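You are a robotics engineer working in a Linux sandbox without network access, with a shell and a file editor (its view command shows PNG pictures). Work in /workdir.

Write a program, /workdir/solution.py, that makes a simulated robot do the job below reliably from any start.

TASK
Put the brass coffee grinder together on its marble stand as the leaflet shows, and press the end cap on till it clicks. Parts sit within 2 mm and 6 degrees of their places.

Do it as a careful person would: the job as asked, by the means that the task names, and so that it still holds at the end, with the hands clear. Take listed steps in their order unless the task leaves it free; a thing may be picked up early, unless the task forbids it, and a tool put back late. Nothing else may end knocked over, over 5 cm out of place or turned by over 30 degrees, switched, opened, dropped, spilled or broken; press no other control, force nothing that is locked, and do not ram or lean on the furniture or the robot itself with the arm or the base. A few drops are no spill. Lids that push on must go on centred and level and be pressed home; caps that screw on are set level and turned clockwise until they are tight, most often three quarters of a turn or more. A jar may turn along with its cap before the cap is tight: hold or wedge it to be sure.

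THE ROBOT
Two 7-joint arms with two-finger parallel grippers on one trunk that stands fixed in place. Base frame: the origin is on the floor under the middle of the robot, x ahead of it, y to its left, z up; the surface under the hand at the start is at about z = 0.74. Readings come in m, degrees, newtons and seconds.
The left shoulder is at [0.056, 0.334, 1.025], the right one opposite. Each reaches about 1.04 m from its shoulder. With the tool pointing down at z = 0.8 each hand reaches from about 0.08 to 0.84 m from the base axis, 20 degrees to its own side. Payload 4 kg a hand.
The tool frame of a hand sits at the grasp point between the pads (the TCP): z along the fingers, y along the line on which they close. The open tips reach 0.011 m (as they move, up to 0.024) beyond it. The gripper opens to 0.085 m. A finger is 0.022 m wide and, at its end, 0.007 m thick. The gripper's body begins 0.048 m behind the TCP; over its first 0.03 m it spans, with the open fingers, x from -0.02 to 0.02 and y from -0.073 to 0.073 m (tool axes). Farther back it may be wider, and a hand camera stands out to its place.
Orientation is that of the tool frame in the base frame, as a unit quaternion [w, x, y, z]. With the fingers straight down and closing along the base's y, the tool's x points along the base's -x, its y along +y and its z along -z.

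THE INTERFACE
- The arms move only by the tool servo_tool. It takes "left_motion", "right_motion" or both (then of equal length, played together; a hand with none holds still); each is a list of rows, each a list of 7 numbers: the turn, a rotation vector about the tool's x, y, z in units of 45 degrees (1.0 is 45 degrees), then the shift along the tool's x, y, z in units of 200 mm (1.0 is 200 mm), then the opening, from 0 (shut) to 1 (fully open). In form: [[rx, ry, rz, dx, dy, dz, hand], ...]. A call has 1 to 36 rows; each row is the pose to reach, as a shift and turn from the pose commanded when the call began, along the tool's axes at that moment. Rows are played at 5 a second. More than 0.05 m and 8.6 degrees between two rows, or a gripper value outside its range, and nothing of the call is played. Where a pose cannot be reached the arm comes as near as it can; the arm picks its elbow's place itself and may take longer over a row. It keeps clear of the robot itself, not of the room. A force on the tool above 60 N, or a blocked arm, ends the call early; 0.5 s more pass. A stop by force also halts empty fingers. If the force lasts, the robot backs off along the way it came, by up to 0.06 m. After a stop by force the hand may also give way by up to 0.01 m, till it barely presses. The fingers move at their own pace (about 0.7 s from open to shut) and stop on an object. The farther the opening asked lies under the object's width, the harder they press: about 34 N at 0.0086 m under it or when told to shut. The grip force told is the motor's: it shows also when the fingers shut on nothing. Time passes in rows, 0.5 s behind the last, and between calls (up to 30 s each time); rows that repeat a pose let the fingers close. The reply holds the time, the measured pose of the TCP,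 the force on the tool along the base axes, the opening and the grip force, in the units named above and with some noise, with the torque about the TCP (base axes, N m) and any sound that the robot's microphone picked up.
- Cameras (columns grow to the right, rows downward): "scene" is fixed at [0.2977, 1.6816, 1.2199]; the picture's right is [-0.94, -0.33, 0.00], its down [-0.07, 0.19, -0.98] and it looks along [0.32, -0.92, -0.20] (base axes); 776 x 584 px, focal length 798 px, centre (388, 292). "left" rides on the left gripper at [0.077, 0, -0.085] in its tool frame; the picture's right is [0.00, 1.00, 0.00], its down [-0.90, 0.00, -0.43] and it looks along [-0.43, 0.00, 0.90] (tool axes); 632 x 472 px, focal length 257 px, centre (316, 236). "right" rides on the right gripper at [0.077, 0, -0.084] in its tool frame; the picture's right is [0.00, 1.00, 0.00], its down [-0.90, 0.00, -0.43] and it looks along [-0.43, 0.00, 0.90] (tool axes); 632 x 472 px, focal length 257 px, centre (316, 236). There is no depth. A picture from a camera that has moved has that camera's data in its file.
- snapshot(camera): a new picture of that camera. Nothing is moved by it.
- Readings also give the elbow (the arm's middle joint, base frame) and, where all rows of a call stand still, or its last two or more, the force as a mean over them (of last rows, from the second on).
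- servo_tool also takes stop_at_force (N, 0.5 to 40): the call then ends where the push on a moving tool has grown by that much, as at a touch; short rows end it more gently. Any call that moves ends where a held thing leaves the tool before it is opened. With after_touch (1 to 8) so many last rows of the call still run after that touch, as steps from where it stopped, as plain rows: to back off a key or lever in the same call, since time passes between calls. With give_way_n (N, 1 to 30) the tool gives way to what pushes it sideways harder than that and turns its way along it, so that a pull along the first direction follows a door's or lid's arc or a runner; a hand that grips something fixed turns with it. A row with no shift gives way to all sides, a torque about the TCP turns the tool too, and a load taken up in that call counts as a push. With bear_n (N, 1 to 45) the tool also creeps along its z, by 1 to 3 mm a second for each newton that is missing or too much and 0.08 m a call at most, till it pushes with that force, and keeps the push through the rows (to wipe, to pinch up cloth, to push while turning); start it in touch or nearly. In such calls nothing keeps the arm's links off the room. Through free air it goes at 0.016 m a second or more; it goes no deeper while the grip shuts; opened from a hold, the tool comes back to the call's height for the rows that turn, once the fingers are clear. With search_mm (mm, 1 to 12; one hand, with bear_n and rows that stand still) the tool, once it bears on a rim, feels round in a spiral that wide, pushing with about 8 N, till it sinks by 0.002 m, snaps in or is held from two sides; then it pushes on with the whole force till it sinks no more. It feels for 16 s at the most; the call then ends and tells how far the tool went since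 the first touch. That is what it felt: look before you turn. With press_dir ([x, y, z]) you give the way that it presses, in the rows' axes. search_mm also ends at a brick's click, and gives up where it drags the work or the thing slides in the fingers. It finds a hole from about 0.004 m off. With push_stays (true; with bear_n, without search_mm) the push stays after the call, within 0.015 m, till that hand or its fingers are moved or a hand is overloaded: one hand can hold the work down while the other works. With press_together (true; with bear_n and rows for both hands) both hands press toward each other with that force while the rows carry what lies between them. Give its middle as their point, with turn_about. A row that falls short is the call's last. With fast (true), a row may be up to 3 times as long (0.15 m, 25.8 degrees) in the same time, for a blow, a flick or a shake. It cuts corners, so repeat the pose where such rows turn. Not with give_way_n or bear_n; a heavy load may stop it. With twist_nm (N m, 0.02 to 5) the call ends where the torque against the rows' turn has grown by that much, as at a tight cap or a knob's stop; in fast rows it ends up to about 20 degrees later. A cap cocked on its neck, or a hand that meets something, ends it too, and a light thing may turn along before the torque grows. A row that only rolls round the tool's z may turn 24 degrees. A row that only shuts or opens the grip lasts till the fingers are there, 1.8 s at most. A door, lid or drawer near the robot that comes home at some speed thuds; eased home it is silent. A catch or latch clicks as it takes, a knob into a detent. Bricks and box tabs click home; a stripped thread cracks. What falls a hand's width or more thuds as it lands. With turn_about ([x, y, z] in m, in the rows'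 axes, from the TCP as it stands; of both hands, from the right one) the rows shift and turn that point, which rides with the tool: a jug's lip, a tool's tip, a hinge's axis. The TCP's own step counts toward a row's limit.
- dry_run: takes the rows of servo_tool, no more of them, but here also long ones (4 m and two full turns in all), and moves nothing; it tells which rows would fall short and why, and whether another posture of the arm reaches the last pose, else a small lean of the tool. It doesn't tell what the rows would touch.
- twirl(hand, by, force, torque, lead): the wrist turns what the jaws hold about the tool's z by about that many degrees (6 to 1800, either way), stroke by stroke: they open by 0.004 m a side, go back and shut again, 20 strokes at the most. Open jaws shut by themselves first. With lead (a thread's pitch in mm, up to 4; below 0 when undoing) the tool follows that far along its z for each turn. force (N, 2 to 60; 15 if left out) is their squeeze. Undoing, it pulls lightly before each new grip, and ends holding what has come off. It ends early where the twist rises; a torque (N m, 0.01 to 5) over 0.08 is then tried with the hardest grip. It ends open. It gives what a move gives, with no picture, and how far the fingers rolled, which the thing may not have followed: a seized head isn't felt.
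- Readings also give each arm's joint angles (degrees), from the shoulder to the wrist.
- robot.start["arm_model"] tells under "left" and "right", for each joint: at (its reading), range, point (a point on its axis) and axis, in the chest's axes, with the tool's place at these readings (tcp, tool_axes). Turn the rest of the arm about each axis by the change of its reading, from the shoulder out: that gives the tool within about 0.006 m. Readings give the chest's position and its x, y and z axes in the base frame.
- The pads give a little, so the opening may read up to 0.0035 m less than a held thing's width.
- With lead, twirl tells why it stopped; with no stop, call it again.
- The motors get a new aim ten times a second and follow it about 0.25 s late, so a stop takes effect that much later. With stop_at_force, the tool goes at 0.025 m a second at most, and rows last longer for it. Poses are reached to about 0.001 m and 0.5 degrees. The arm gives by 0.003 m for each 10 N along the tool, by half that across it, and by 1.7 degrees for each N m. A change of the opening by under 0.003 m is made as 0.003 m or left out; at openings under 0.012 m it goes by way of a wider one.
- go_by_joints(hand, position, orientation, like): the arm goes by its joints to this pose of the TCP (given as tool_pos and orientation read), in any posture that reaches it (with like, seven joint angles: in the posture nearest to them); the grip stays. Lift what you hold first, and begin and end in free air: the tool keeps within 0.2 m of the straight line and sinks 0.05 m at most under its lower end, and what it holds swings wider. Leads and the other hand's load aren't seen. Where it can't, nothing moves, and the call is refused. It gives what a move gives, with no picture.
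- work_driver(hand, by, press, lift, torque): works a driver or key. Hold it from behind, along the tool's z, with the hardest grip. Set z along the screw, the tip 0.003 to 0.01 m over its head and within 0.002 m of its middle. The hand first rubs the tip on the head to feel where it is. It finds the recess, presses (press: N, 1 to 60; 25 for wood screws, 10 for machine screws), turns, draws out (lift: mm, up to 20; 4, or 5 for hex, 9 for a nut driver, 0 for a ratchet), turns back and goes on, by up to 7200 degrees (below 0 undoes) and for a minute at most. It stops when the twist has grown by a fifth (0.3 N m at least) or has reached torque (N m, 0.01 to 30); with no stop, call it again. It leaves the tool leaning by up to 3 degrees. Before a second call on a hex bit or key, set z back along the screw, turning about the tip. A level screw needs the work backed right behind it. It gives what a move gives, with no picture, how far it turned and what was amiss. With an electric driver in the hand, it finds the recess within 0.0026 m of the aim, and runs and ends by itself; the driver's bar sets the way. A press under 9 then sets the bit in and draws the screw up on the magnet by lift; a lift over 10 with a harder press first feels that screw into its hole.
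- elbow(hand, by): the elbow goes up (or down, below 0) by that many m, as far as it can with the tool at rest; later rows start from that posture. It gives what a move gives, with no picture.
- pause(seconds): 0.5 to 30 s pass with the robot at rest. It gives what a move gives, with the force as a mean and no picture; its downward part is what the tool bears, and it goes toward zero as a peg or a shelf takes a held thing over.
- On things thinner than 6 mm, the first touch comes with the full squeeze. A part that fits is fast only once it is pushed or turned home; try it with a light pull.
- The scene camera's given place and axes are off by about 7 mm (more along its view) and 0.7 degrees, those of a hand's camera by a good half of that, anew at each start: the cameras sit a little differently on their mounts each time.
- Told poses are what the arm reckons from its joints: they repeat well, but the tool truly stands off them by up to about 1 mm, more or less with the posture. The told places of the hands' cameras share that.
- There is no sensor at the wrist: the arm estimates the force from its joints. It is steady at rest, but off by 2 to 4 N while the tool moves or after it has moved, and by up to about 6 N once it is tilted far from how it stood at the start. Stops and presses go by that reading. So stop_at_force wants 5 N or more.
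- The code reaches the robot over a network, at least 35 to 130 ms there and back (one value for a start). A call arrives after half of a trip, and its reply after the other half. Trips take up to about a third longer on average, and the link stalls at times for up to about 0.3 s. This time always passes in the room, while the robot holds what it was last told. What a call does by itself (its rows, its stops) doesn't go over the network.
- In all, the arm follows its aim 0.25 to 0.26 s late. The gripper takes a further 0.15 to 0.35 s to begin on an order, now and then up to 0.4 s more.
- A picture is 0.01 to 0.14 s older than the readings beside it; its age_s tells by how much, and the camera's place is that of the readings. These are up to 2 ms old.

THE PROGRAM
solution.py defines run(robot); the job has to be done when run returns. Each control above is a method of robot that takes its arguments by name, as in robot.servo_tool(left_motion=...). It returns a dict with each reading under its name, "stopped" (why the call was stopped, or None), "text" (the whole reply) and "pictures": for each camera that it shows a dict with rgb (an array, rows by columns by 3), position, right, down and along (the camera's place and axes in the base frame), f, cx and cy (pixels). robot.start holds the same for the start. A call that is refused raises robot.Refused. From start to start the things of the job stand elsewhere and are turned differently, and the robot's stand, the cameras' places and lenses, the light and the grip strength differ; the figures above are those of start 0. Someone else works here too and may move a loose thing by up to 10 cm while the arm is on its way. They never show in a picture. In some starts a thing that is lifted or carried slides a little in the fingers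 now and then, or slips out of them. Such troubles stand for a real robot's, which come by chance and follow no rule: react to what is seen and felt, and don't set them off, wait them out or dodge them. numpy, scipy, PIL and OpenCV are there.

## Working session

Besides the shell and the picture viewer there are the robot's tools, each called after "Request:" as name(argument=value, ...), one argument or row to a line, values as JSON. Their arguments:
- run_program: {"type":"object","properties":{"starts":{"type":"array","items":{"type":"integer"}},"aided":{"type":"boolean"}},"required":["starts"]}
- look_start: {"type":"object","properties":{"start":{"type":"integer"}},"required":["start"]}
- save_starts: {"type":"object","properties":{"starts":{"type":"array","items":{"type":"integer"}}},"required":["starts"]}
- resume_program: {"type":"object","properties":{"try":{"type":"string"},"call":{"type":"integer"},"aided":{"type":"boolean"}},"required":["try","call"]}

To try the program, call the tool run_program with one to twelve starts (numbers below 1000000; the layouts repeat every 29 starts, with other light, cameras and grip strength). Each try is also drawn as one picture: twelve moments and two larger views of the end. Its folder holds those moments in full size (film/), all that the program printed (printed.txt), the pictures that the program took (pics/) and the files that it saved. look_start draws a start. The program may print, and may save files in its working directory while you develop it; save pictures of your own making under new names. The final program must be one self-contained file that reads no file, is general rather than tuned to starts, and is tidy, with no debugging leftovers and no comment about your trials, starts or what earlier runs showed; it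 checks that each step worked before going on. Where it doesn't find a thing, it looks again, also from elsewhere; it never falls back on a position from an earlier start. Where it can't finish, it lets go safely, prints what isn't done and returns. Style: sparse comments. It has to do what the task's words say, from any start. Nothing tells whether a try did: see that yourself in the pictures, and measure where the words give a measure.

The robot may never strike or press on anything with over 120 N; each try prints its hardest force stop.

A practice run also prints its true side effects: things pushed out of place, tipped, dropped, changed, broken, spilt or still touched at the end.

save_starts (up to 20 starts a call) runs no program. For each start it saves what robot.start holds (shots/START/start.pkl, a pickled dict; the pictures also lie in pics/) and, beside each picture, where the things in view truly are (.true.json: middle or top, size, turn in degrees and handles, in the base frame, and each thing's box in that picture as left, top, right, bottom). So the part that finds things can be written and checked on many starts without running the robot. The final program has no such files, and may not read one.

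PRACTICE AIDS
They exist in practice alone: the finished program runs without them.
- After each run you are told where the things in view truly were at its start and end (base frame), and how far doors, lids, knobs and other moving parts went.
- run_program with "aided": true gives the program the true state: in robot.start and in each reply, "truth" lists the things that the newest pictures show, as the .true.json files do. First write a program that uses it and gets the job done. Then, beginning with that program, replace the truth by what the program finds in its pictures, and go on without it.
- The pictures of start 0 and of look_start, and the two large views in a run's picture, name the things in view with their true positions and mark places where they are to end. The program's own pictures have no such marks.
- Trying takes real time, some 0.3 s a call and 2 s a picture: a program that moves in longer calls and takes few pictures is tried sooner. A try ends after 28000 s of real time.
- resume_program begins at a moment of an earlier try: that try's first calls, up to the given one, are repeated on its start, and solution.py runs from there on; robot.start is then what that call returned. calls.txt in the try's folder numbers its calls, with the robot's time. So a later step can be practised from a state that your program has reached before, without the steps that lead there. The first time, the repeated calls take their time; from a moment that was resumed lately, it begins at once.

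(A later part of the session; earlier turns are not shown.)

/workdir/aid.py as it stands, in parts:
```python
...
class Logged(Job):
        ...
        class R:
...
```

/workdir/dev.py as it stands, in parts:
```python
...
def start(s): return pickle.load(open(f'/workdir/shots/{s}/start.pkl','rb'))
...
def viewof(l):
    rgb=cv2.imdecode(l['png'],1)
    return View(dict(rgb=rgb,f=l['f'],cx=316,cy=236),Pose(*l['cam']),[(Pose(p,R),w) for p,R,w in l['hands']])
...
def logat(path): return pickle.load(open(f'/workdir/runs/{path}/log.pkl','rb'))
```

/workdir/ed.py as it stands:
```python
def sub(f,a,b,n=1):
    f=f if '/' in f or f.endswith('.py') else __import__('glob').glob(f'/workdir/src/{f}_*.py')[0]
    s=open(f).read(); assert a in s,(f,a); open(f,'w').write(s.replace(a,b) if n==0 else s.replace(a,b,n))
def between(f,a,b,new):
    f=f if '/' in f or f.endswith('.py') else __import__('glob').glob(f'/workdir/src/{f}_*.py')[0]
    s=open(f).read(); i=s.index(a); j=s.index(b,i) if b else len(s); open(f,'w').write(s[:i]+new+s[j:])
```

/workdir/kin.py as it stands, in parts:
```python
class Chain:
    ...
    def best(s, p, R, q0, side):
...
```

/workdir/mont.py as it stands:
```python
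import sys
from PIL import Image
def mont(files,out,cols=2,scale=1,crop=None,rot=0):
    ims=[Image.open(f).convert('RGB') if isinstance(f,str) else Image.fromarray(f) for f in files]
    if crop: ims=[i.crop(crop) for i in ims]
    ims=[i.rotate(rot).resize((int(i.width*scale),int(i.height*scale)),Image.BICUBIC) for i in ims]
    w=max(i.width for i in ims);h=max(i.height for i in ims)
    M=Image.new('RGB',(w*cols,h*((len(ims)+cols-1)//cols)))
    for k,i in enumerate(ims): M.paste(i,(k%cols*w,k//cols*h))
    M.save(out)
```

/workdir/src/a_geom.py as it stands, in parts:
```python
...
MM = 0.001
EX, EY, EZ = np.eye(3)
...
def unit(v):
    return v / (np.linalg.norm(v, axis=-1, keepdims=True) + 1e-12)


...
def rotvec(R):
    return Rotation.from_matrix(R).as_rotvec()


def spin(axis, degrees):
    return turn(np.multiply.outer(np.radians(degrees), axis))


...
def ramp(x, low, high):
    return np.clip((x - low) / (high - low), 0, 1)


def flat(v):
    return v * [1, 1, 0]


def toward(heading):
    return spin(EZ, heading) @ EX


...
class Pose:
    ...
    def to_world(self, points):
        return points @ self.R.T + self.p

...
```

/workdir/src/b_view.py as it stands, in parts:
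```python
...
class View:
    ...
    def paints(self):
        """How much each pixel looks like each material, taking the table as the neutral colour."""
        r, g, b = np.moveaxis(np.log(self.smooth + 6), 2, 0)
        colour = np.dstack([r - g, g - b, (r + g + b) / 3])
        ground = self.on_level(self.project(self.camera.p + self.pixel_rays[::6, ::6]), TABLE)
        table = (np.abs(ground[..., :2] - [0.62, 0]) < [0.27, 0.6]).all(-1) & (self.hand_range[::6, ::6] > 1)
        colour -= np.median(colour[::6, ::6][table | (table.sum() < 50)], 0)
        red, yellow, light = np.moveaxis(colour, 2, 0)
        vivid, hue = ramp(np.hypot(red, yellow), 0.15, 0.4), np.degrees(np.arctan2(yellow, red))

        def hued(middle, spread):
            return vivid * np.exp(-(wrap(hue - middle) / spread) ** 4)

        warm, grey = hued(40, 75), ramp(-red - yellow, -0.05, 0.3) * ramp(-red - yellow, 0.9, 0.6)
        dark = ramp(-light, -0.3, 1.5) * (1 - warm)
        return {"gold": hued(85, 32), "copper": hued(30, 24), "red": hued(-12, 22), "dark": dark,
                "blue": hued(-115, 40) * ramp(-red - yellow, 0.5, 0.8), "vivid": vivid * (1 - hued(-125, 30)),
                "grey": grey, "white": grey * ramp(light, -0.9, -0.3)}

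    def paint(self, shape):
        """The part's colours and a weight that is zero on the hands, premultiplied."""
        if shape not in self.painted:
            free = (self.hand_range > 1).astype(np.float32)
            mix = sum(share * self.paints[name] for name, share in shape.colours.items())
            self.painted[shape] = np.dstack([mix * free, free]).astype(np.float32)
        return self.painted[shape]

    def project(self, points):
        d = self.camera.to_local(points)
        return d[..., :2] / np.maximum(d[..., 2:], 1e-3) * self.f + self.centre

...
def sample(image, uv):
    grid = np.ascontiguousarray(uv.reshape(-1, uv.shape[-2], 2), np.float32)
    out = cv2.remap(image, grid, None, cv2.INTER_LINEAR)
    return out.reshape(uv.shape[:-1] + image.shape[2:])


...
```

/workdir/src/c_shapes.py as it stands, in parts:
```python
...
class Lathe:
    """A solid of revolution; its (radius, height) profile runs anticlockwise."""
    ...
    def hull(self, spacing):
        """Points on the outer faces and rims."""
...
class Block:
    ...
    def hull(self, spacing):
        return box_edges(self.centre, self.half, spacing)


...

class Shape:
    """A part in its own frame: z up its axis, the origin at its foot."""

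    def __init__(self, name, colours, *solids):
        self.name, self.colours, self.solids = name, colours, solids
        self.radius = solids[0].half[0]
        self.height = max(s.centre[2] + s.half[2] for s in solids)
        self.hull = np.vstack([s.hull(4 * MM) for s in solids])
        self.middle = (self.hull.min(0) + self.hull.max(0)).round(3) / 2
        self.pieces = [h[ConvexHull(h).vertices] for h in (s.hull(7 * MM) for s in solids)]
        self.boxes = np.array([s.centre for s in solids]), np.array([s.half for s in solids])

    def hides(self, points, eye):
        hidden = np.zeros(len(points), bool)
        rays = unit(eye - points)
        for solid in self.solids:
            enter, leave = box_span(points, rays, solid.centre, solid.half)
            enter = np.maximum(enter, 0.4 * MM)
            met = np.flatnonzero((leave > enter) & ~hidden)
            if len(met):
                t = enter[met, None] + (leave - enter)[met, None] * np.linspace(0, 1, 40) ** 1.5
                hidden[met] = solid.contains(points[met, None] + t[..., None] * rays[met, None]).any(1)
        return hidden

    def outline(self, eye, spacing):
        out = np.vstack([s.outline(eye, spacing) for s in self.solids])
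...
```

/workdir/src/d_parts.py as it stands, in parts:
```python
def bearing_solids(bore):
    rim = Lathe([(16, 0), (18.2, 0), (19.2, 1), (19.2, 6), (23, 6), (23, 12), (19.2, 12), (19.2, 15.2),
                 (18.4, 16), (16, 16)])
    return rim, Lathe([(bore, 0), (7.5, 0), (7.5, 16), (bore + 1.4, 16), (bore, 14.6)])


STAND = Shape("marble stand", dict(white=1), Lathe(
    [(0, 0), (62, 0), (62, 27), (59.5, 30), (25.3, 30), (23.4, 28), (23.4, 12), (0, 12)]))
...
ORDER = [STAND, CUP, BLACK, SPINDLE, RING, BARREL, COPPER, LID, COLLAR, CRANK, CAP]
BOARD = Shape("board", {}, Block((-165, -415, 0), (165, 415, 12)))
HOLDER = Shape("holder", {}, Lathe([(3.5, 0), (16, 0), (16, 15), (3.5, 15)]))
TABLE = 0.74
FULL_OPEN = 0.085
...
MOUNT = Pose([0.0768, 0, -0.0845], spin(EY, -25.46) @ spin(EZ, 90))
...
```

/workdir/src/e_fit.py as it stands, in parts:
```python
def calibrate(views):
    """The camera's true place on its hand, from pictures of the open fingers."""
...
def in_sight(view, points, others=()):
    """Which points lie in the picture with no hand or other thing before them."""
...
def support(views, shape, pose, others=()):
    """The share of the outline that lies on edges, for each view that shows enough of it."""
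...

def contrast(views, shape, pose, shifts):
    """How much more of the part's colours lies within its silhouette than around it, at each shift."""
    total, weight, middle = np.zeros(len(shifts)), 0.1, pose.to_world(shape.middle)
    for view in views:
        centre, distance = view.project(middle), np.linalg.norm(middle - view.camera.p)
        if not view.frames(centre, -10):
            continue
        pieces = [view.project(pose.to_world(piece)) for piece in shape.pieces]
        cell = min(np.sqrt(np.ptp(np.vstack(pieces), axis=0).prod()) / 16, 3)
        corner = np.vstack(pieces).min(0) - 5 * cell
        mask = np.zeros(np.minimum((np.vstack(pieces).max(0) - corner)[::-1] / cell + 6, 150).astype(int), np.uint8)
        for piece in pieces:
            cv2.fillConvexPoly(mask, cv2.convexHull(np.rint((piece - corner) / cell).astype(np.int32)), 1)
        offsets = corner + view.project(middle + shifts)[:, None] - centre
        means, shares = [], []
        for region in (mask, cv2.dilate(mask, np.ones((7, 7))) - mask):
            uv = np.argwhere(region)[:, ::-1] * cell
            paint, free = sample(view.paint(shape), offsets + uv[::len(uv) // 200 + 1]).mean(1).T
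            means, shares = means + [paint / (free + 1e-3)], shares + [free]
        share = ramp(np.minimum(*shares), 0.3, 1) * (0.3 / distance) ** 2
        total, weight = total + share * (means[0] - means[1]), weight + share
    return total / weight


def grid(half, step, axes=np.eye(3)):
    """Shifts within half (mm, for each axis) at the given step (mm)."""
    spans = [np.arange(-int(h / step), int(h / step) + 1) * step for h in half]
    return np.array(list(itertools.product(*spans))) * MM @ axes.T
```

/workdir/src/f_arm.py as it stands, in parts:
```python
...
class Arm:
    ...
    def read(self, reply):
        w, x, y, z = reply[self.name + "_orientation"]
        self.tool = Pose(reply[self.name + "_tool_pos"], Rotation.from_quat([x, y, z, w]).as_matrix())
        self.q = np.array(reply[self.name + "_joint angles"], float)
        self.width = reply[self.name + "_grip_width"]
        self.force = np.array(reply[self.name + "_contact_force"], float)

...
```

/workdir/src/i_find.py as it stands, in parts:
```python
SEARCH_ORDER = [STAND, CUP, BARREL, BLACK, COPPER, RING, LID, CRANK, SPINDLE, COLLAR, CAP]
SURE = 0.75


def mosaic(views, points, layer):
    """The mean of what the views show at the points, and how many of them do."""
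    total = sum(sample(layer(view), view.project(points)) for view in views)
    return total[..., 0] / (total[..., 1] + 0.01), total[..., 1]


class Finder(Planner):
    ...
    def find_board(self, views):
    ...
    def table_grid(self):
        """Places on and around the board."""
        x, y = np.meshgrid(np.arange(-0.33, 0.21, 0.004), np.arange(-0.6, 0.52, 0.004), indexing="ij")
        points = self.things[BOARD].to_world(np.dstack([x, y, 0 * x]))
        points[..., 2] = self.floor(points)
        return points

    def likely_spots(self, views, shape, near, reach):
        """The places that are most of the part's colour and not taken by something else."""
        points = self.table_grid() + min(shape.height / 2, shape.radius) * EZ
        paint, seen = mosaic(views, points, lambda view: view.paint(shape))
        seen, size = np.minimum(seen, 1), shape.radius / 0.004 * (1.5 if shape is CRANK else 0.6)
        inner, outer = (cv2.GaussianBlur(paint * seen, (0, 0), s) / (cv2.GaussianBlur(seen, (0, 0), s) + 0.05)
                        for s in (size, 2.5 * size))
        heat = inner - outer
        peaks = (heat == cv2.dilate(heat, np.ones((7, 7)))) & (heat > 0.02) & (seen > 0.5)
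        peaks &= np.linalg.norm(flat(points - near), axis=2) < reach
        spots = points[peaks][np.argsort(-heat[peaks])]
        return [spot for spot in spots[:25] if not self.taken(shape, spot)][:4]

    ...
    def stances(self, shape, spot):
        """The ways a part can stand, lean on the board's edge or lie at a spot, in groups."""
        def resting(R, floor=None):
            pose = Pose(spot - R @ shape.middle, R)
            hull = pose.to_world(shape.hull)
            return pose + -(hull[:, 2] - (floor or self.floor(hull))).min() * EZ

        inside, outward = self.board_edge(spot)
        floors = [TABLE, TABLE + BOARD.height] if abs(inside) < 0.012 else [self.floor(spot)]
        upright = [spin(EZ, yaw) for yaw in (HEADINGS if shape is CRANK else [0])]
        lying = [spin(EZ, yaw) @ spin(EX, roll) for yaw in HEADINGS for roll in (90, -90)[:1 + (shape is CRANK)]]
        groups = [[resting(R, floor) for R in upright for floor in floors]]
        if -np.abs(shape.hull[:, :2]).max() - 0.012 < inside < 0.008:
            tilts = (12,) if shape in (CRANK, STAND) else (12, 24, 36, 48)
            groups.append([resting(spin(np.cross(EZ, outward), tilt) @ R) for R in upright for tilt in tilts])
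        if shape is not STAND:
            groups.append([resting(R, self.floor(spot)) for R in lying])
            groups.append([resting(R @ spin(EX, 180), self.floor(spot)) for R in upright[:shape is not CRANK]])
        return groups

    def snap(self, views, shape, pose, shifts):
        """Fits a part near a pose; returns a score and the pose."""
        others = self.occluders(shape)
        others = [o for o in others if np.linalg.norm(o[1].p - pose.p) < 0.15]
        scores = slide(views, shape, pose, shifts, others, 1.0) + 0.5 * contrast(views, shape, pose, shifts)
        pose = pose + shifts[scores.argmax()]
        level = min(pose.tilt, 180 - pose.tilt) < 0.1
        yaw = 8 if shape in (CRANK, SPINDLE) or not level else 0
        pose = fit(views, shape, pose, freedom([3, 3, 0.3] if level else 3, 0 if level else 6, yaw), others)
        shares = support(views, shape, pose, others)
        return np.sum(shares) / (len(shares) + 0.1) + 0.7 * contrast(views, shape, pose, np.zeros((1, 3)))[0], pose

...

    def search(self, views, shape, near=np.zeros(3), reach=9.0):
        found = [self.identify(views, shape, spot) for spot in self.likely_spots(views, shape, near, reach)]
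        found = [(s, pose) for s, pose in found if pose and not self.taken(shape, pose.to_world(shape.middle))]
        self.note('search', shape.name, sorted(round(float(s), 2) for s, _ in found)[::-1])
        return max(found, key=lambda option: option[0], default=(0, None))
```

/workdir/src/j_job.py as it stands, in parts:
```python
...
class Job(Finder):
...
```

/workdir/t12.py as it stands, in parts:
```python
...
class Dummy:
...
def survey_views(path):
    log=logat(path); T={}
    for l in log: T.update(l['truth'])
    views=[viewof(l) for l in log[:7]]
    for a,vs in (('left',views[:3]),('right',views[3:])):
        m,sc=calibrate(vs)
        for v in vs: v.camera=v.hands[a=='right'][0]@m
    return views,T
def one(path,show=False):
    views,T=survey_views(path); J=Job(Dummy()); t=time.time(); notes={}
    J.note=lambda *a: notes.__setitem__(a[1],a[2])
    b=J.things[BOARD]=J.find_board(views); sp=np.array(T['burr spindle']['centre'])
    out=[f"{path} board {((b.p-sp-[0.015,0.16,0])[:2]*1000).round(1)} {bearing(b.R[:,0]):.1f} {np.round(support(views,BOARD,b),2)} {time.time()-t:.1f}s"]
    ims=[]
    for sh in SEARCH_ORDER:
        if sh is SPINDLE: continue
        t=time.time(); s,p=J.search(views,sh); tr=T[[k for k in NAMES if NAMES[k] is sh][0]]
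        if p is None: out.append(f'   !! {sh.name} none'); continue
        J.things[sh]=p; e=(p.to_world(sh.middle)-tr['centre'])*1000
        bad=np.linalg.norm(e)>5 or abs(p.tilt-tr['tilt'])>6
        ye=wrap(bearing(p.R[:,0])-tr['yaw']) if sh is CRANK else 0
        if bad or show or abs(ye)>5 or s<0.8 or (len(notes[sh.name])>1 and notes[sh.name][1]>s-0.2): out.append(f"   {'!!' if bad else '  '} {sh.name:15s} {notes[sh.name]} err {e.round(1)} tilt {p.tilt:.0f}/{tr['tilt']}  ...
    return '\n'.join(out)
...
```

View /tmp/a.png

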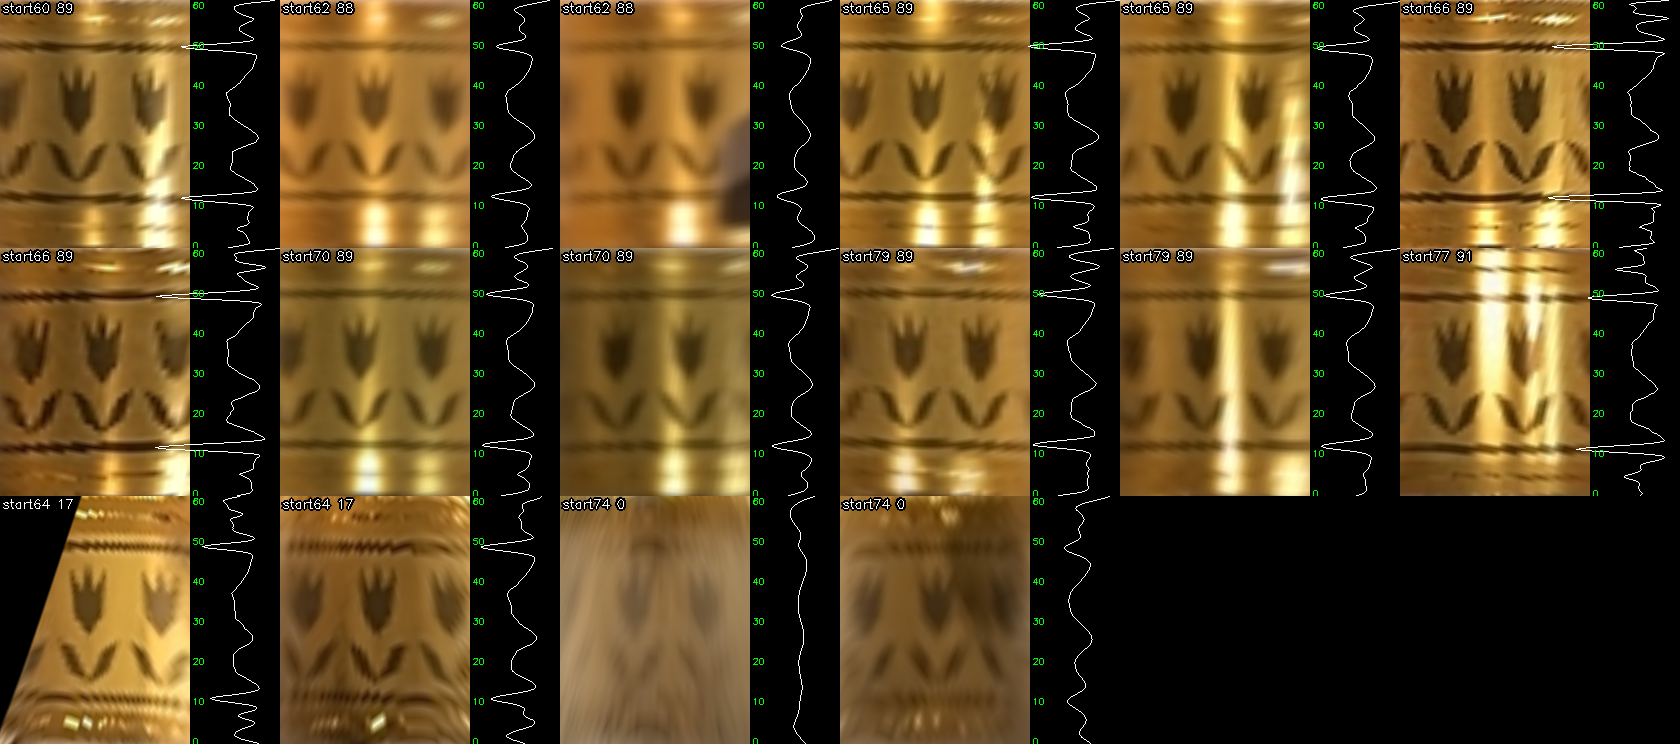

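```bash
cd /workdir && python - <<'E'
from ed import *
between('b','    def paint(self, shape)','    def project','''    def paint(self, mix):
        """A mix of paints and a weight that is zero on the hands, premultiplied."""
        key = tuple(mix.items())
        if key not in self.painted:
            free = (self.hand_range > 1).astype(np.float32)
            mixed = sum(share * self.paints[name] for name, share in key)
            self.painted[key] = np.dstack([mixed * free, free]).astype(np.float32)
        return self.painted[key]

''')
sub('b','"grey": grey, "white"','"light": light, "grey": grey, "white"')
between('c','class Shape:','    def hides','''class Shape:
    """A part in its own frame: z up its axis, the origin at its foot.

    paint: the mix of colours it shows; tip: another mix for its last solid;
    mark: a mix that is stronger at one height on its wall than at another.
    """

    def __init__(self, name, *solids, paint=None, tip=None, mark=None):
        self.name, self.solids, self.mark = name, solids, mark
        self.radius = solids[0].half[0]
        self.height = max(s.centre[2] + s.half[2] for s in solids)
        self.hull = np.vstack([s.hull(4 * MM) for s in solids])
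        self.middle = (self.hull.min(0) + self.hull.max(0)).round(3) / 2
        self.boxes = np.array([s.centre for s in solids]), np.array([s.half for s in solids])
        pieces = [h[ConvexHull(h).vertices] for h in (s.hull(7 * MM) for s in solids)]
        self.patches = [(paint, pieces[:-1]), (tip, pieces[-1:])] if tip else [(paint, pieces)]

''')
between('d','STAND = Shape','ORDER =','''STAND = Shape("marble stand", Lathe(
    [(0, 0), (62, 0), (62, 27), (59.5, 30), (25.3, 30), (23.4, 28), (23.4, 12), (0, 12)]), paint=dict(white=1))
CUP = Shape("cup", Lathe(
    [(0, 0), (21, 0), (23, 2.5), (23, 50), (20, 50), (20, 3), (0, 3)], painted=[(23, 23.5), (23, 44.5)]),
    paint=dict(gold=0.8, blue=1.2), mark=(dict(blue=0.4), 35, 15))
BLACK = Shape("black bearing", *bearing_solids(3.6), paint=dict(dark=1.4))
SPINDLE = Shape("spindle", Lathe([(0, 0), (1.8, 0), (3, 1.2), (3, 14), (13, 14), (6, 34), (4, 35), (0, 35)]), Lathe(
    [(0, 35), (4, 35), (4, 126), (2.5, 126), (2.5, 147), (1.5, 148), (0, 148)]),
    Block((-2.8, -2.8, 126), (2.8, 2.8, 138.5)), paint=dict(dark=2.2, grey=0.5))
RING = Shape("burr ring", Lathe(
    [(20, 0), (22.8, 0), (22.8, 18), (18.8, 18), (18.8, 24), (14.5, 24), (10.5, 18), (14.5, 3.5), (20, 3.5)]),
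    paint=dict(grey=0.9, dark=0.8))
BARREL = Shape("barrel", Lathe([(20, 0), (23, 0), (23, 62), (20, 62)]),
               paint=dict(gold=0.9, blue=-2), mark=(dict(light=0.4), 27, 35))
COPPER = Shape("copper bearing", *bearing_solids(4.6), paint=dict(copper=1.2))
LID = Shape("lid", Lathe(
    [(20, 0), (23, 0), (23, 4.5), (20, 11), (14.5, 15.5), (9.3, 18), (9.3, 20), (8, 21), (4.5, 21), (4.5, 15),
     (20, 6)]), paint=dict(gold=1, blue=-2))
COLLAR = Shape("red collar", Lathe([(5.7, 0), (9.3, 0), (9.3, 8), (4.5, 8), (4.5, 1.2)]), paint=dict(red=1.2))
CRANK = Shape("crank", Lathe([(3.5, 0), (9, 0), (9, 10), (3.5, 10)]), Block((7, -5, 0), (72, 5, 3)),
              Lathe([(0, 3), (6, 3), (8, 10), (8, 24), (4, 29), (0, 29)], at=(65, 0, 0)),
              paint=dict(gold=0.9), tip=dict(dark=0.8))
CAP = Shape("end cap", Lathe([(2.6, 0), (7.8, 0), (7.8, 12), (4, 18), (0, 18), (0, 10), (2.6, 10)]),
            paint=dict(dark=1.5))
''')
sub('d','Shape("board", {}, ','Shape("board", ')
sub('d','Shape("holder", {}, ','Shape("holder", ')
sub('d','TABLE = 0.74','HOLDER_ON_BOARD = Pose([-0.015, -0.16, BOARD.height])\nTABLE = 0.74')
between('e','def contrast','def grid','''def contrast(views, shape, pose, shifts):
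    """How much more of the part's colours lies within its silhouette than around it, at each shift."""
    total, weight, middle = np.zeros(len(shifts)), 0.1, pose.to_world(shape.middle)
    for view, (mix, pieces) in itertools.product(views, shape.patches):
        pieces = [view.project(pose.to_world(piece)) for piece in pieces]
        low, high = np.vstack(pieces).min(0), np.vstack(pieces).max(0)
        if (high - low).max() > 600:
            continue
        cell = min(np.sqrt((high - low).prod()) / 16, 2.5)
        mask = np.zeros(((high - low)[::-1] / cell + 10).astype(int), np.uint8)
        for piece in pieces:
            cv2.fillConvexPoly(mask, cv2.convexHull(np.rint((piece - low) / cell + 4).astype(np.int32)), 1)
        offsets = low - 4 * cell + view.project(middle + shifts)[:, None] - view.project(middle)
        means, shares = [], []
        for region in (mask, cv2.dilate(mask, np.ones((7, 7))) - mask):
            uv = np.argwhere(region)[:, ::-1] * cell
            paint, free = sample(view.paint(mix), offsets + uv[::len(uv) // 150 + 1]).mean(1).T
            means, shares = means + [paint / (free + 1e-3)], shares + [free]
        share = ramp(np.minimum(*shares), 0.3, 1) * (0.3 / np.linalg.norm(middle - view.camera.p)) ** 2
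        total, weight = total + share * (means[0] - means[1]), weight + share / len(shape.patches)
    return total / weight


def marking(views, shape, pose):
    """Above zero where the part's wall shows its mark the right way up."""
    if not shape.mark:
        return 0
    (mix, *heights), around, total, weight = shape.mark, toward(np.arange(0, 360, 4)), 0, 1
    rings = pose.to_world(np.array([around * shape.radius + height * MM * EZ for height in heights]))
    for view in views:
        facing = ramp((unit(view.camera.p - rings[0]) * (around @ pose.R.T)).sum(1), 0.2, 0.6)
        facing *= in_sight(view, rings[0]) & in_sight(view, rings[1])
        strong, weak = sample(view.paint(mix), view.project(rings))[..., 0]
        total, weight = total + facing @ (strong - weak), weight + facing.sum()
    return total / weight


def likeness(views, shape, pose, others=()):
    """How much the pictures show the part at this pose, by edges and colours; near one at best."""
    shares = support(views, shape, pose, others)
    colours = contrast(views, shape, pose, np.zeros((1, 3)))[0]
    return np.sum(shares) / (len(shares) + 0.1) + 0.7 * min(colours, 0.8) + marking(views, shape, pose)


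''')
sub('i','''        paint, seen = mosaic(views, points, lambda view: view.paint(shape))''','''        paint, seen = mosaic(views, points, shape.patches[0][0])''')
sub('i','''def mosaic(views, points, layer):''','''def mosaic(views, points, mix):''')
sub('i','layer(view)','view.paint(mix)')
sub('i','''        return [spot for spot in spots[:25]''','''        if shape is SPINDLE:
            spots = [self.things[HOLDER].p + shape.middle, *spots]
        return [spot for spot in spots[:25]''')
between('i','        upright = [spin','        groups = [','''        yaws = np.arange(-180, 180, 7.5 if shape in SLENDER else 15)
        upright = spin(EZ, yaws if shape is CRANK else [0])
        lying = [spin(EZ, yaw) @ spin(EX, roll) for yaw in yaws for roll in (94 if shape is SPINDLE else 90, -90)[:1 + (shape is CRANK)]]
''')
between('i','        shares = support(views','    def search','''        return likeness(views, shape, pose, others), pose

    def identify(self, views, shape, spot):
        """The best fitting stance of the part about a spot: score and pose."""
        views = sorted((v for v in views if in_sight(v, spot[None])[0]), key=lambda v: np.linalg.norm(v.camera.p - spot))[:3]
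        found = []
        for k, group in enumerate(self.stances(shape, spot)):
            tried = []
            for pose in group:
                shifts = grid((16, 16, 0), 4) if shape.radius > 0.02 else grid((6, 6, 0), 3)
                if shape in SLENDER:
                    along = flat(pose.R @ shape.middle * [1, 1, 1]) if shape is SPINDLE else pose.R[:, 0] * 0.032
                    shifts = np.vstack([shifts + t * flat(along) for t in np.linspace(-1, 1, 7)])
                scores = contrast(views, shape, pose, shifts)
                tried.append((scores.max(), pose + shifts[scores.argmax()]))
            for colours, pose in sorted(tried, key=lambda option: -option[0])[:4]:
                if colours > 0.05:
                    score, pose = self.snap(views, shape, pose, grid((5, 5, 0), 1))
                    found.append((score - 0.04 * (k > 0) - 0.03 * (pose.tilt > 120), pose))
        return max(found, key=lambda option: option[0], default=(0, None))

''')
sub('i','SURE = 0.75','SLENDER = (CRANK, SPINDLE)\nSURE = 0.75')
sub('t12.py','        if sh is SPINDLE: continue\n','')
sub('t12.py',"; sp=np","; J.things[HOLDER]=b@HOLDER_ON_BOARD; sp=np")
sub('t12.py',"s<0.8 or","s<0.65 or")
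sub('t12.py',"{np.round(support(views,BOARD,b),2)} ","")
E
export OMP_NUM_THREADS=1; time python t12.py '01[34]_*'
```

```text
013_start58 board [-1.1 -3.4] -0.2 1.5s
      spindle         [0.68, 0.67, 0.33, 0.27] err [ 0.   0.5 -1. ] tilt 0/0 yaw 0 2.2s
013_start60 board [-0.1 -2.9] -0.1 1.6s
013_start61 board [-0.4  0.4] -0.3 1.3s
      spindle         [0.72, 0.53, 0.43, 0.32] err [-0.  -0.4 -1. ] tilt 0/0 yaw 0 2.0s
013_start62 board [0.5 0.5] 0.0 1.5s
013_start64 board [-0.5  0.6] 0.0 1.3s
013_start65 board [-0.1  1. ] -0.1 2.1s
      spindle         [0.76, 0.76, 0.42, 0.35] err [-0.4 -0.2 -1. ] tilt 0/0 yaw 0 2.3s
013_start66 board [-0.3  0.2] -0.1 1.8s
      burr ring       [0.73, 0.53, 0.28, 0.26] err [-0.7  0.4 -0.1] tilt 0/0 yaw 0 0.8s
013_start70 board [-0.4  0.6] 0.1 1.8s
013_start74 board [1.1 0.5] 0.0 1.4s
      crank           [0.79, 0.79, 0.4, 0.27] err [-0.1 -0.2  0.5] tilt 0/0 yaw 0 6.2s
013_start75 board [-1.1  0.2] -0.0 1.6s
013_start79 board [0.3 0.7] 0.1 1.6s
      spindle         [0.8, 0.8, 0.35, 0.23] err [ 0.6  0.5 -1. ] tilt 0/0 yaw 0 2.0s
013_start84 board [0.  1.4] -0.0 1.5s
      spindle         [0.78, 0.78, 0.39, 0.34] err [ 0.1  0.5 -1. ] tilt 0/0 yaw 0 1.9s
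014_start59 board [-0.3  0.6] -0.3 1.5s
014_start63 board [-0.6  0.8] -0.0 1.5s
      spindle         [0.84, 0.84, 0.43, 0.25] err [-0.  -0.2 -1.1] tilt 0/0 yaw 0 2.1s
014_start67 board [-1.4  0.4] 0.2 1.4s
014_start68 board [ 0.8 -0.1] -0.0 1.5s
      spindle         [0.72, 0.72, 0.45, 0.31] err [ 0.6 -0.5 -1. ] tilt 0/0 yaw 0 2.1s
014_start69 board [-0.6  0.2] -0.1 1.4s
   !! marble stand    [0.19, 0.17, 0.17, 0.17] err [-158.7   50.5  -11. ] tilt 0/10 yaw 0 1.4s
014_start71 board [0.  0.5] 0.0 1.4s
      spindle         [0.85, 0.85, 0.32, 0.28] err [ 0.6  0.3 -1. ] tilt 0/0 yaw 0 1.8s
014_start72 board [ 0.2 -0.4] -0.1 1.6s
   !! marble stand    [0.22, 0.21, 0.2, 0.18] err [ 415.2 -266.1   -9. ] tilt 0/8 yaw 0 1.4s
014_start73 board [-0.4  0.4] -0.1 1.5s
014_start76 board [-0.7 -3.1] -0.2 1.4s
   !! crank           [0.56, 0.25, 0.24, 0.2] err [ 368.8 -859.5  -17.2] tilt 85/0 yaw 21 5.0s
014_start77 board [-0.1  1.5] 0.0 1.5s
      spindle         [0.87, 0.87, 0.38, 0.3] err [ 0.4  1.  -1. ] tilt 0/0 yaw 0 2.0s
014_start78 board [-1.6 -0.6] -0.1 1.6s
      burr ring       [0.74, 0.54, 0.52, 0.22] err [ 0.2 -0.  -0.1] tilt 0/0 yaw 0 1.0s
014_start80 board [ 0.  -4.6] -0.1 1.5s
   !! marble stand    [0.2, 0.18, 0.17, 0.12] err [409.8  77.7  -9. ] tilt 0/9 yaw 0 1.4s
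      barrel          [0.39, 0.16] err [-0.2 -2.6 -0.1] tilt 0/0 yaw 0 0.8s
   !! black bearing   [0.48, 0.28, 0.16] err [-353.7  737.3    3.1] tilt 98/0 yaw 0 1.1s
   !! lid             [0.27, 0.05] err [ 92.9 581.6  13. ] tilt 87/0 yaw 0 0.7s
   !! crank           [0.17, 0.02] err [ 80.4 124.9 -18.1] tilt 92/0 yaw 178 5.5s
   !! spindle         [0.19] err [ 0.6 -4.9 -1. ] tilt 0/0 yaw 0 1.5s
   !! end cap         [0.31] err [ 86.1 636.7   0. ] tilt 0/0 yaw 0 0.5s
real	4m5.008s
user	7m34.742s
sys	0m4.634s
```

```bash
cd /workdir && cat > t15.py <<'E'
from t12 import *
ims=[]
for path,ks in (('014_start80',(2,5)),('014_start69',(2,6)),('014_start76',(1,2))):
    views,T=survey_views(path)
    for a,vs in (('left',views[:3]),('right',views[3:])):
        m,sc=calibrate(vs); print(path,a,sc,(m.p-MOUNT.p)*1000,np.degrees(rotvec(MOUNT.R.T@m.R)),[((calibrate([v])[0].p-m.p)*1000).round(1) for v in vs])
    for k in ks: ims.append(views[k].rgb)
mont(ims,'/tmp/a.png',3)
E
python t15.py
```

```text
014_start80 left 0.5911006728775976 [-0.86  4.4   7.57] [-0.19 -0.06 -0.04] [array([-0.1, -0. , -0.1]), array([-0.1, -0.1, -0.1]), array([-0.1, -0.1, -0.1])]
014_start80 right 0.05406335284048164 [7.5  1.72 2.22] [0.06 0.14 0.14] [array([-8.8, -3.6,  4. ]), array([ 0.1, -0.1,  0.2]), array([-2.3,  1.5, -4.9]), array([-2. ,  1.8,  0.4])]
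014_start69 left 0.7123429559188518 [ 0.15 -0.75 -1.08] [ 0.15 -0.19 -0.25] [array([ 0.1, -0. ,  0. ]), array([ 0., -0., -0.]), array([ 0.1, -0. ,  0.1])]
014_start69 right 0.6242598128723418 [-0.21 -2.52  6.13] [-0.03 -0.03 -0.39] [array([-0. ,  0.1, -0. ]), array([-0.1,  0.1, -0. ]), array([-0.,  0., -0.]), array([-0. ,  0.1, -0. ])]
014_start76 left 0.7878858285768233 [-0.83 -2.6  -8.69] [ 0.12  0.13 -0.04] [array([0. , 0.1, 0.1]), array([0.1, 0. , 0.1]), array([ 0.,  0., -0.])]
014_start76 right 0.6730445507611639 [-1.84 -1.87  1.07] [ 0.05 -0.03 -0.36] [array([-0., -0.,  0.]), array([0.1, 0.1, 0.1]), array([0., 0., 0.]), array([-0. , -0. , -0.1])]
```

View /tmp/a.png

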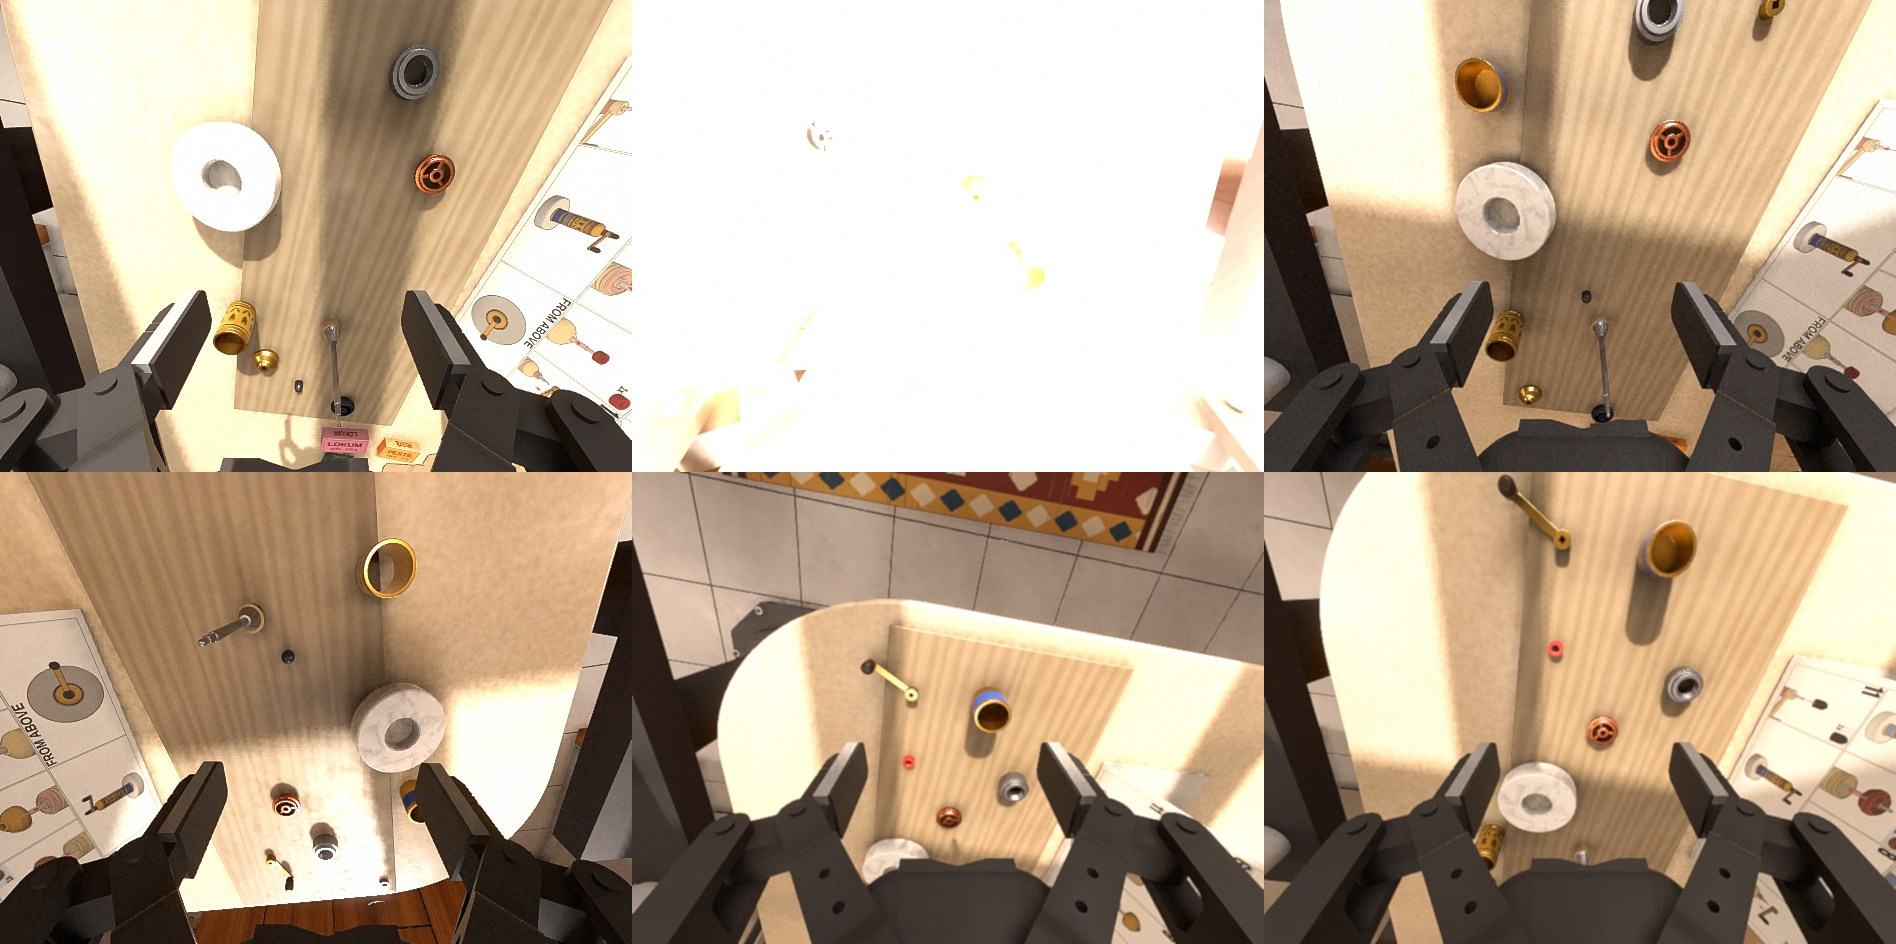

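```bash
cd /workdir && python - <<'E'
exec(open('/workdir/dev.py').read())
from PIL import Image
for d in sorted(glob.glob('runs/01[34]_*')):
    log=logat(d.split('/')[1]); print(d[5:],[int(100*(cv2.imdecode(l['png'],1).min(2)>245).mean()) for l in log],[int(np.median(cv2.imdecode(l['png'],1))) for l in log])
print([[int(np.median(start(s)['pictures'][c]['rgb'])) for c in ('left','right','scene')] for s in range(40)])
log=logat('014_start80')
import os; print(os.listdir('runs/014_start80/pics'))
mont([viewof(l).rgb for l in log[3:]]+sorted(glob.glob('runs/014_start80/pics/000*.png')),'/tmp/a.png',4,0.6)
E
cat runs/014_start80/pics/*right.json | head -40 | tr -d ' \n' | cut -c1-900
```

```text
013_start58 [2, 3, 0, 0, 0, 3, 0] [136, 163, 162, 166, 161, 157, 148]
013_start60 [1, 1, 1, 0, 0, 0, 0] [149, 162, 145, 123, 122, 121, 127]
013_start61 [4, 9, 1, 0, 0, 1, 0] [105, 121, 101, 121, 127, 113, 92]
013_start62 [0, 1, 0, 0, 1, 0, 0] [128, 167, 157, 168, 165, 146, 166]
013_start64 [0, 1, 1, 3, 3, 4, 3] [118, 160, 152, 189, 178, 172, 159]
013_start65 [0, 0, 0, 0, 0, 0, 0] [134, 147, 136, 151, 159, 149, 148]
013_start66 [0, 0, 1, 0, 2, 5, 5] [103, 117, 147, 151, 141, 139, 154]
013_start70 [0, 0, 1, 0, 0, 0, 0] [137, 147, 157, 132, 139, 129, 140]
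013_start74 [0, 0, 0, 0, 0, 0, 0] [110, 137, 125, 144, 139, 140, 131]
013_start75 [0, 0, 0, 0, 0, 0, 1] [104, 123, 122, 130, 115, 114, 119]
013_start79 [0, 0, 0, 0, 0, 0, 0] [116, 128, 125, 154, 155, 159, 149]
013_start84 [0, 0, 1, 0, 0, 0, 0] [124, 140, 156, 146, 149, 126, 130]
014_start59 [0, 3, 0, 0, 1, 4, 4] [114, 148, 154, 118, 129, 122, 131]
014_start63 [2, 1, 2, 2, 3, 4, 3] [172, 173, 171, 185, 177, 173, 164]
014_start67 [0, 0, 0, 0, 0, 0, 0] [88, 104, 136, 146, 132, 131, 139]
014_start68 [3, 0, 12, 0, 1, 1, 4] [153, 161, 175, 143, 152, 142, 150]
014_start69 [0, 1, 5, 0, 0, 0, 4] [129, 157, 146, 118, 125, 119, 135]
014_start71 [0, 0, 0, 0, 1, 0, 4] [133, 154, 156, 153, 150, 146, 163]
014_start72 [0, 0, 0, 0, 0, 3, 2] [117, 138, 145, 115, 114, 127, 130]
014_start73 [5, 2, 5, 0, 0, 1, 0] [129, 123, 134, 113, 113, 115, 110]
014_start76 [0, 0, 0, 0, 2, 5, 1] [109, 139, 155, 125, 136, 134, 140]
014_start77 [0, 0, 0, 0, 0, 3, 7] [112, 130, 144, 136, 128, 137, 153]
014_start78 [0, 0, 0, 0, 0, 0, 0] [110, 138, 153, 141, 127, 114, 128]
014_start80 [3, 1, 12, 87, 90, 93, 92] [144, 168, 181, 255, 255, 255, 255]
[[89, 150, 102], [141, 145, 122], [150, 165, 122], [138, 173, 130], [147, 153, 119], [133, 153, 92], [120, 144, 105], [140, 169, 114], [150, 196, 98], [153, 180, 110], [129, 147, 101], [131, 151, 121], [122, 123, 85], [146, 145, 114], [143, 149, 126], [122, 164, 100], [135, 140, 93], [149, 150, 99], [144, 193, 96], [124, 145, 81], [138, 193, 121], [115, 134, 94], [106, 109, 115], [129, 158, 117], [92, 132, 120], [156, 158, 142], [128, 169, 124], [116, 170, 94], [114, 108, 69], [133, 153, 100], [167, 153, 96], [136, 185, 107], [148, 174, 99], [128, 150, 111], [126, 161, 94], [93, 123, 90], [86, 142, 101], [115, 130, 114], [136, 146, 107], [130, 159, 143]]
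['007_left.json', '014_right.json', '016_right.json', '012_right.png', '000_scene.png', '000_left.json', '000_left.png', '003_left.json', '019_right.png', '000_scene.json', '016_right.png', '000_right.png', '014_right.png', '007_left.png', '019_right.json', '005_left.json', '005_left.png', '003_left.png', '012_right.json', '000_right.json']
{"position":[0.4432,-0.155,1.1142],"right":[-0.0012,1.0,0.0014],"down":[0.9027,0.0006,0.4303],"along":[0.4303,0.0018,-0.9027],"f":257.0,"cx":316.0,"cy":236.0,"age_s":0.111}{"position":[0.5858,-0.6159,1.0739],"right":[-0.9847,0.1741,-0.0016],"down":[0.1565,0.8891,0.4301],"along":[0.0763,0.4233,-0.9028],"f":257.0,"cx":316.0,"cy":236.0,"age_s":0.12}{"position":[0.5853,-0.4457,1.0737],"right":[-0.9848,0.1736,-0.0027],"down":[0.1556,0.8894,0.4297],"along":[0.077,0.4228,-0.903],"f":257.0,"cx":316.0,"cy":236.0,"age_s":0.113}{"position":[0.5858,-0.2759,1.0734],"right":[-0.9849,0.1734,-0.0025],"down":[0.1556,0.89,0.4286],"along":[0.0765,0.4218,-0.9035],"f":257.0,"cx":316.0,"cy":236.0,"age_s":0.124}{"position":[0.5857,-0.1066,1.0738],"right":[-0.9847,0.1742,-0.003],"down":[0.156,0.8893,0.43],"along":[0.0775,0.423,-0.9028],"f":257.0,"cx":316.0,"cy":236.0,"age_s":0.135}
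```

View /tmp/a.png

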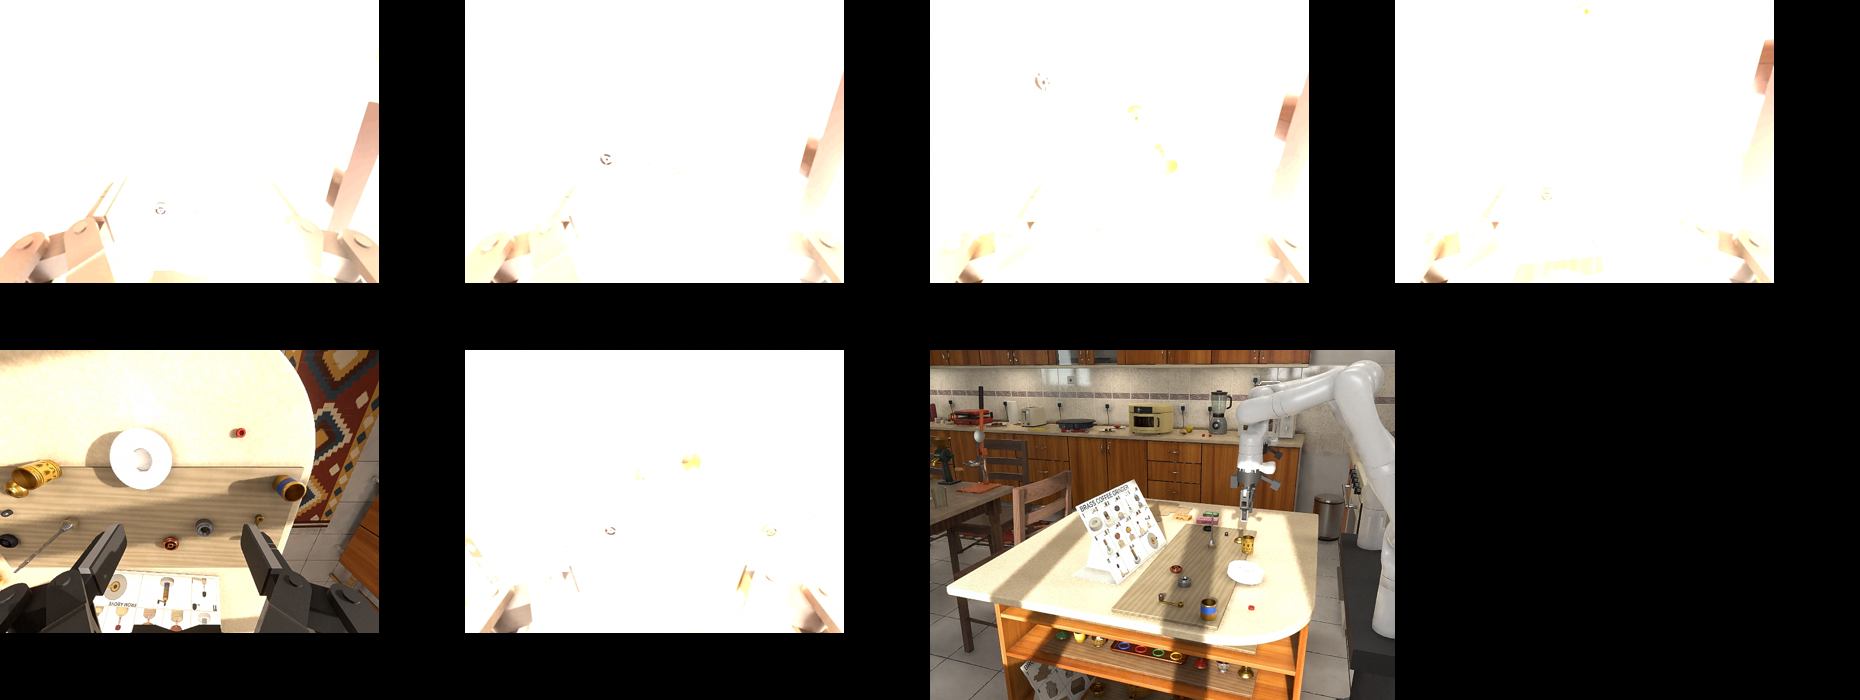

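Request:
save_starts(
  starts=[80,51,109],
)

```text
shots/80: start.pkl, pics/000_scene.true.json, pics/000_right.true.json, pics/000_left.true.json
shots/51: start.pkl, pics/000_scene.true.json, pics/000_right.true.json, pics/000_left.true.json
shots/109: start.pkl, pics/000_scene.true.json, pics/000_right.true.json, pics/000_left.true.json
```

```bash
cd /workdir && python - <<'E'
exec(open('/workdir/dev.py').read())
print([[int(np.median(start(s)['pictures'][c]['rgb'])) for c in ('left','right','scene')] for s in (80,51,109,22)])
E
```

```text
[[173, 255, 125], [86, 107, 96], [138, 157, 97], [106, 109, 115]]
```

```bash
cd /workdir && cat > t16.py <<'E'
from t12 import *
ims=[]
for path,sh,k in (('014_start69',STAND,'marble stand'),('014_start72',STAND,'marble stand'),('014_start80',STAND,'marble stand'),('014_start76',CRANK,'grinder crank')):
    views,T=survey_views(path); J=Job(Dummy()); J.things[BOARD]=J.find_board(views); c=np.array(T[k]['centre'])
    spots=J.likely_spots(views,sh,c,9); print(path,[((s-c)*1000).round() for s in spots], J.identify(views,sh,c)[0])
    P=J.table_grid()+0.012*EZ
    m,seen=mosaic(views,P,sh.patches[0][0]); ims.append(np.dstack([np.clip(m*255,0,255).astype(np.uint8)]*3))
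mont(ims,'/tmp/a.png',2,2.5)
E
python t16.py
```

```text
014_start69 [array([-156.,   62.,  -11.]), array([-156.,  286.,  -11.]), array([380., 201., -11.]), array([380.,  57., -11.])] 0.9496651682647208
014_start72 [array([395.,  70.,  -9.]), array([-140.,  195.,   -9.]), array([ 395., -258.,   -9.]), array([396., 266.,  -9.])] 0.8995715148248848
014_start80 [array([392.,  93.,  -9.]), array([-44., 130.,  -9.]), array([-43., 310.,  -9.]), array([392., 233.,  -9.])] 0.5967701714074422
014_start76 [array([ -46., -664.,  -17.]), array([ -45., -488.,  -17.]), array([ 357., -850.,  -17.]), array([141., -29.,  -5.])] 0.9766450128800409
```

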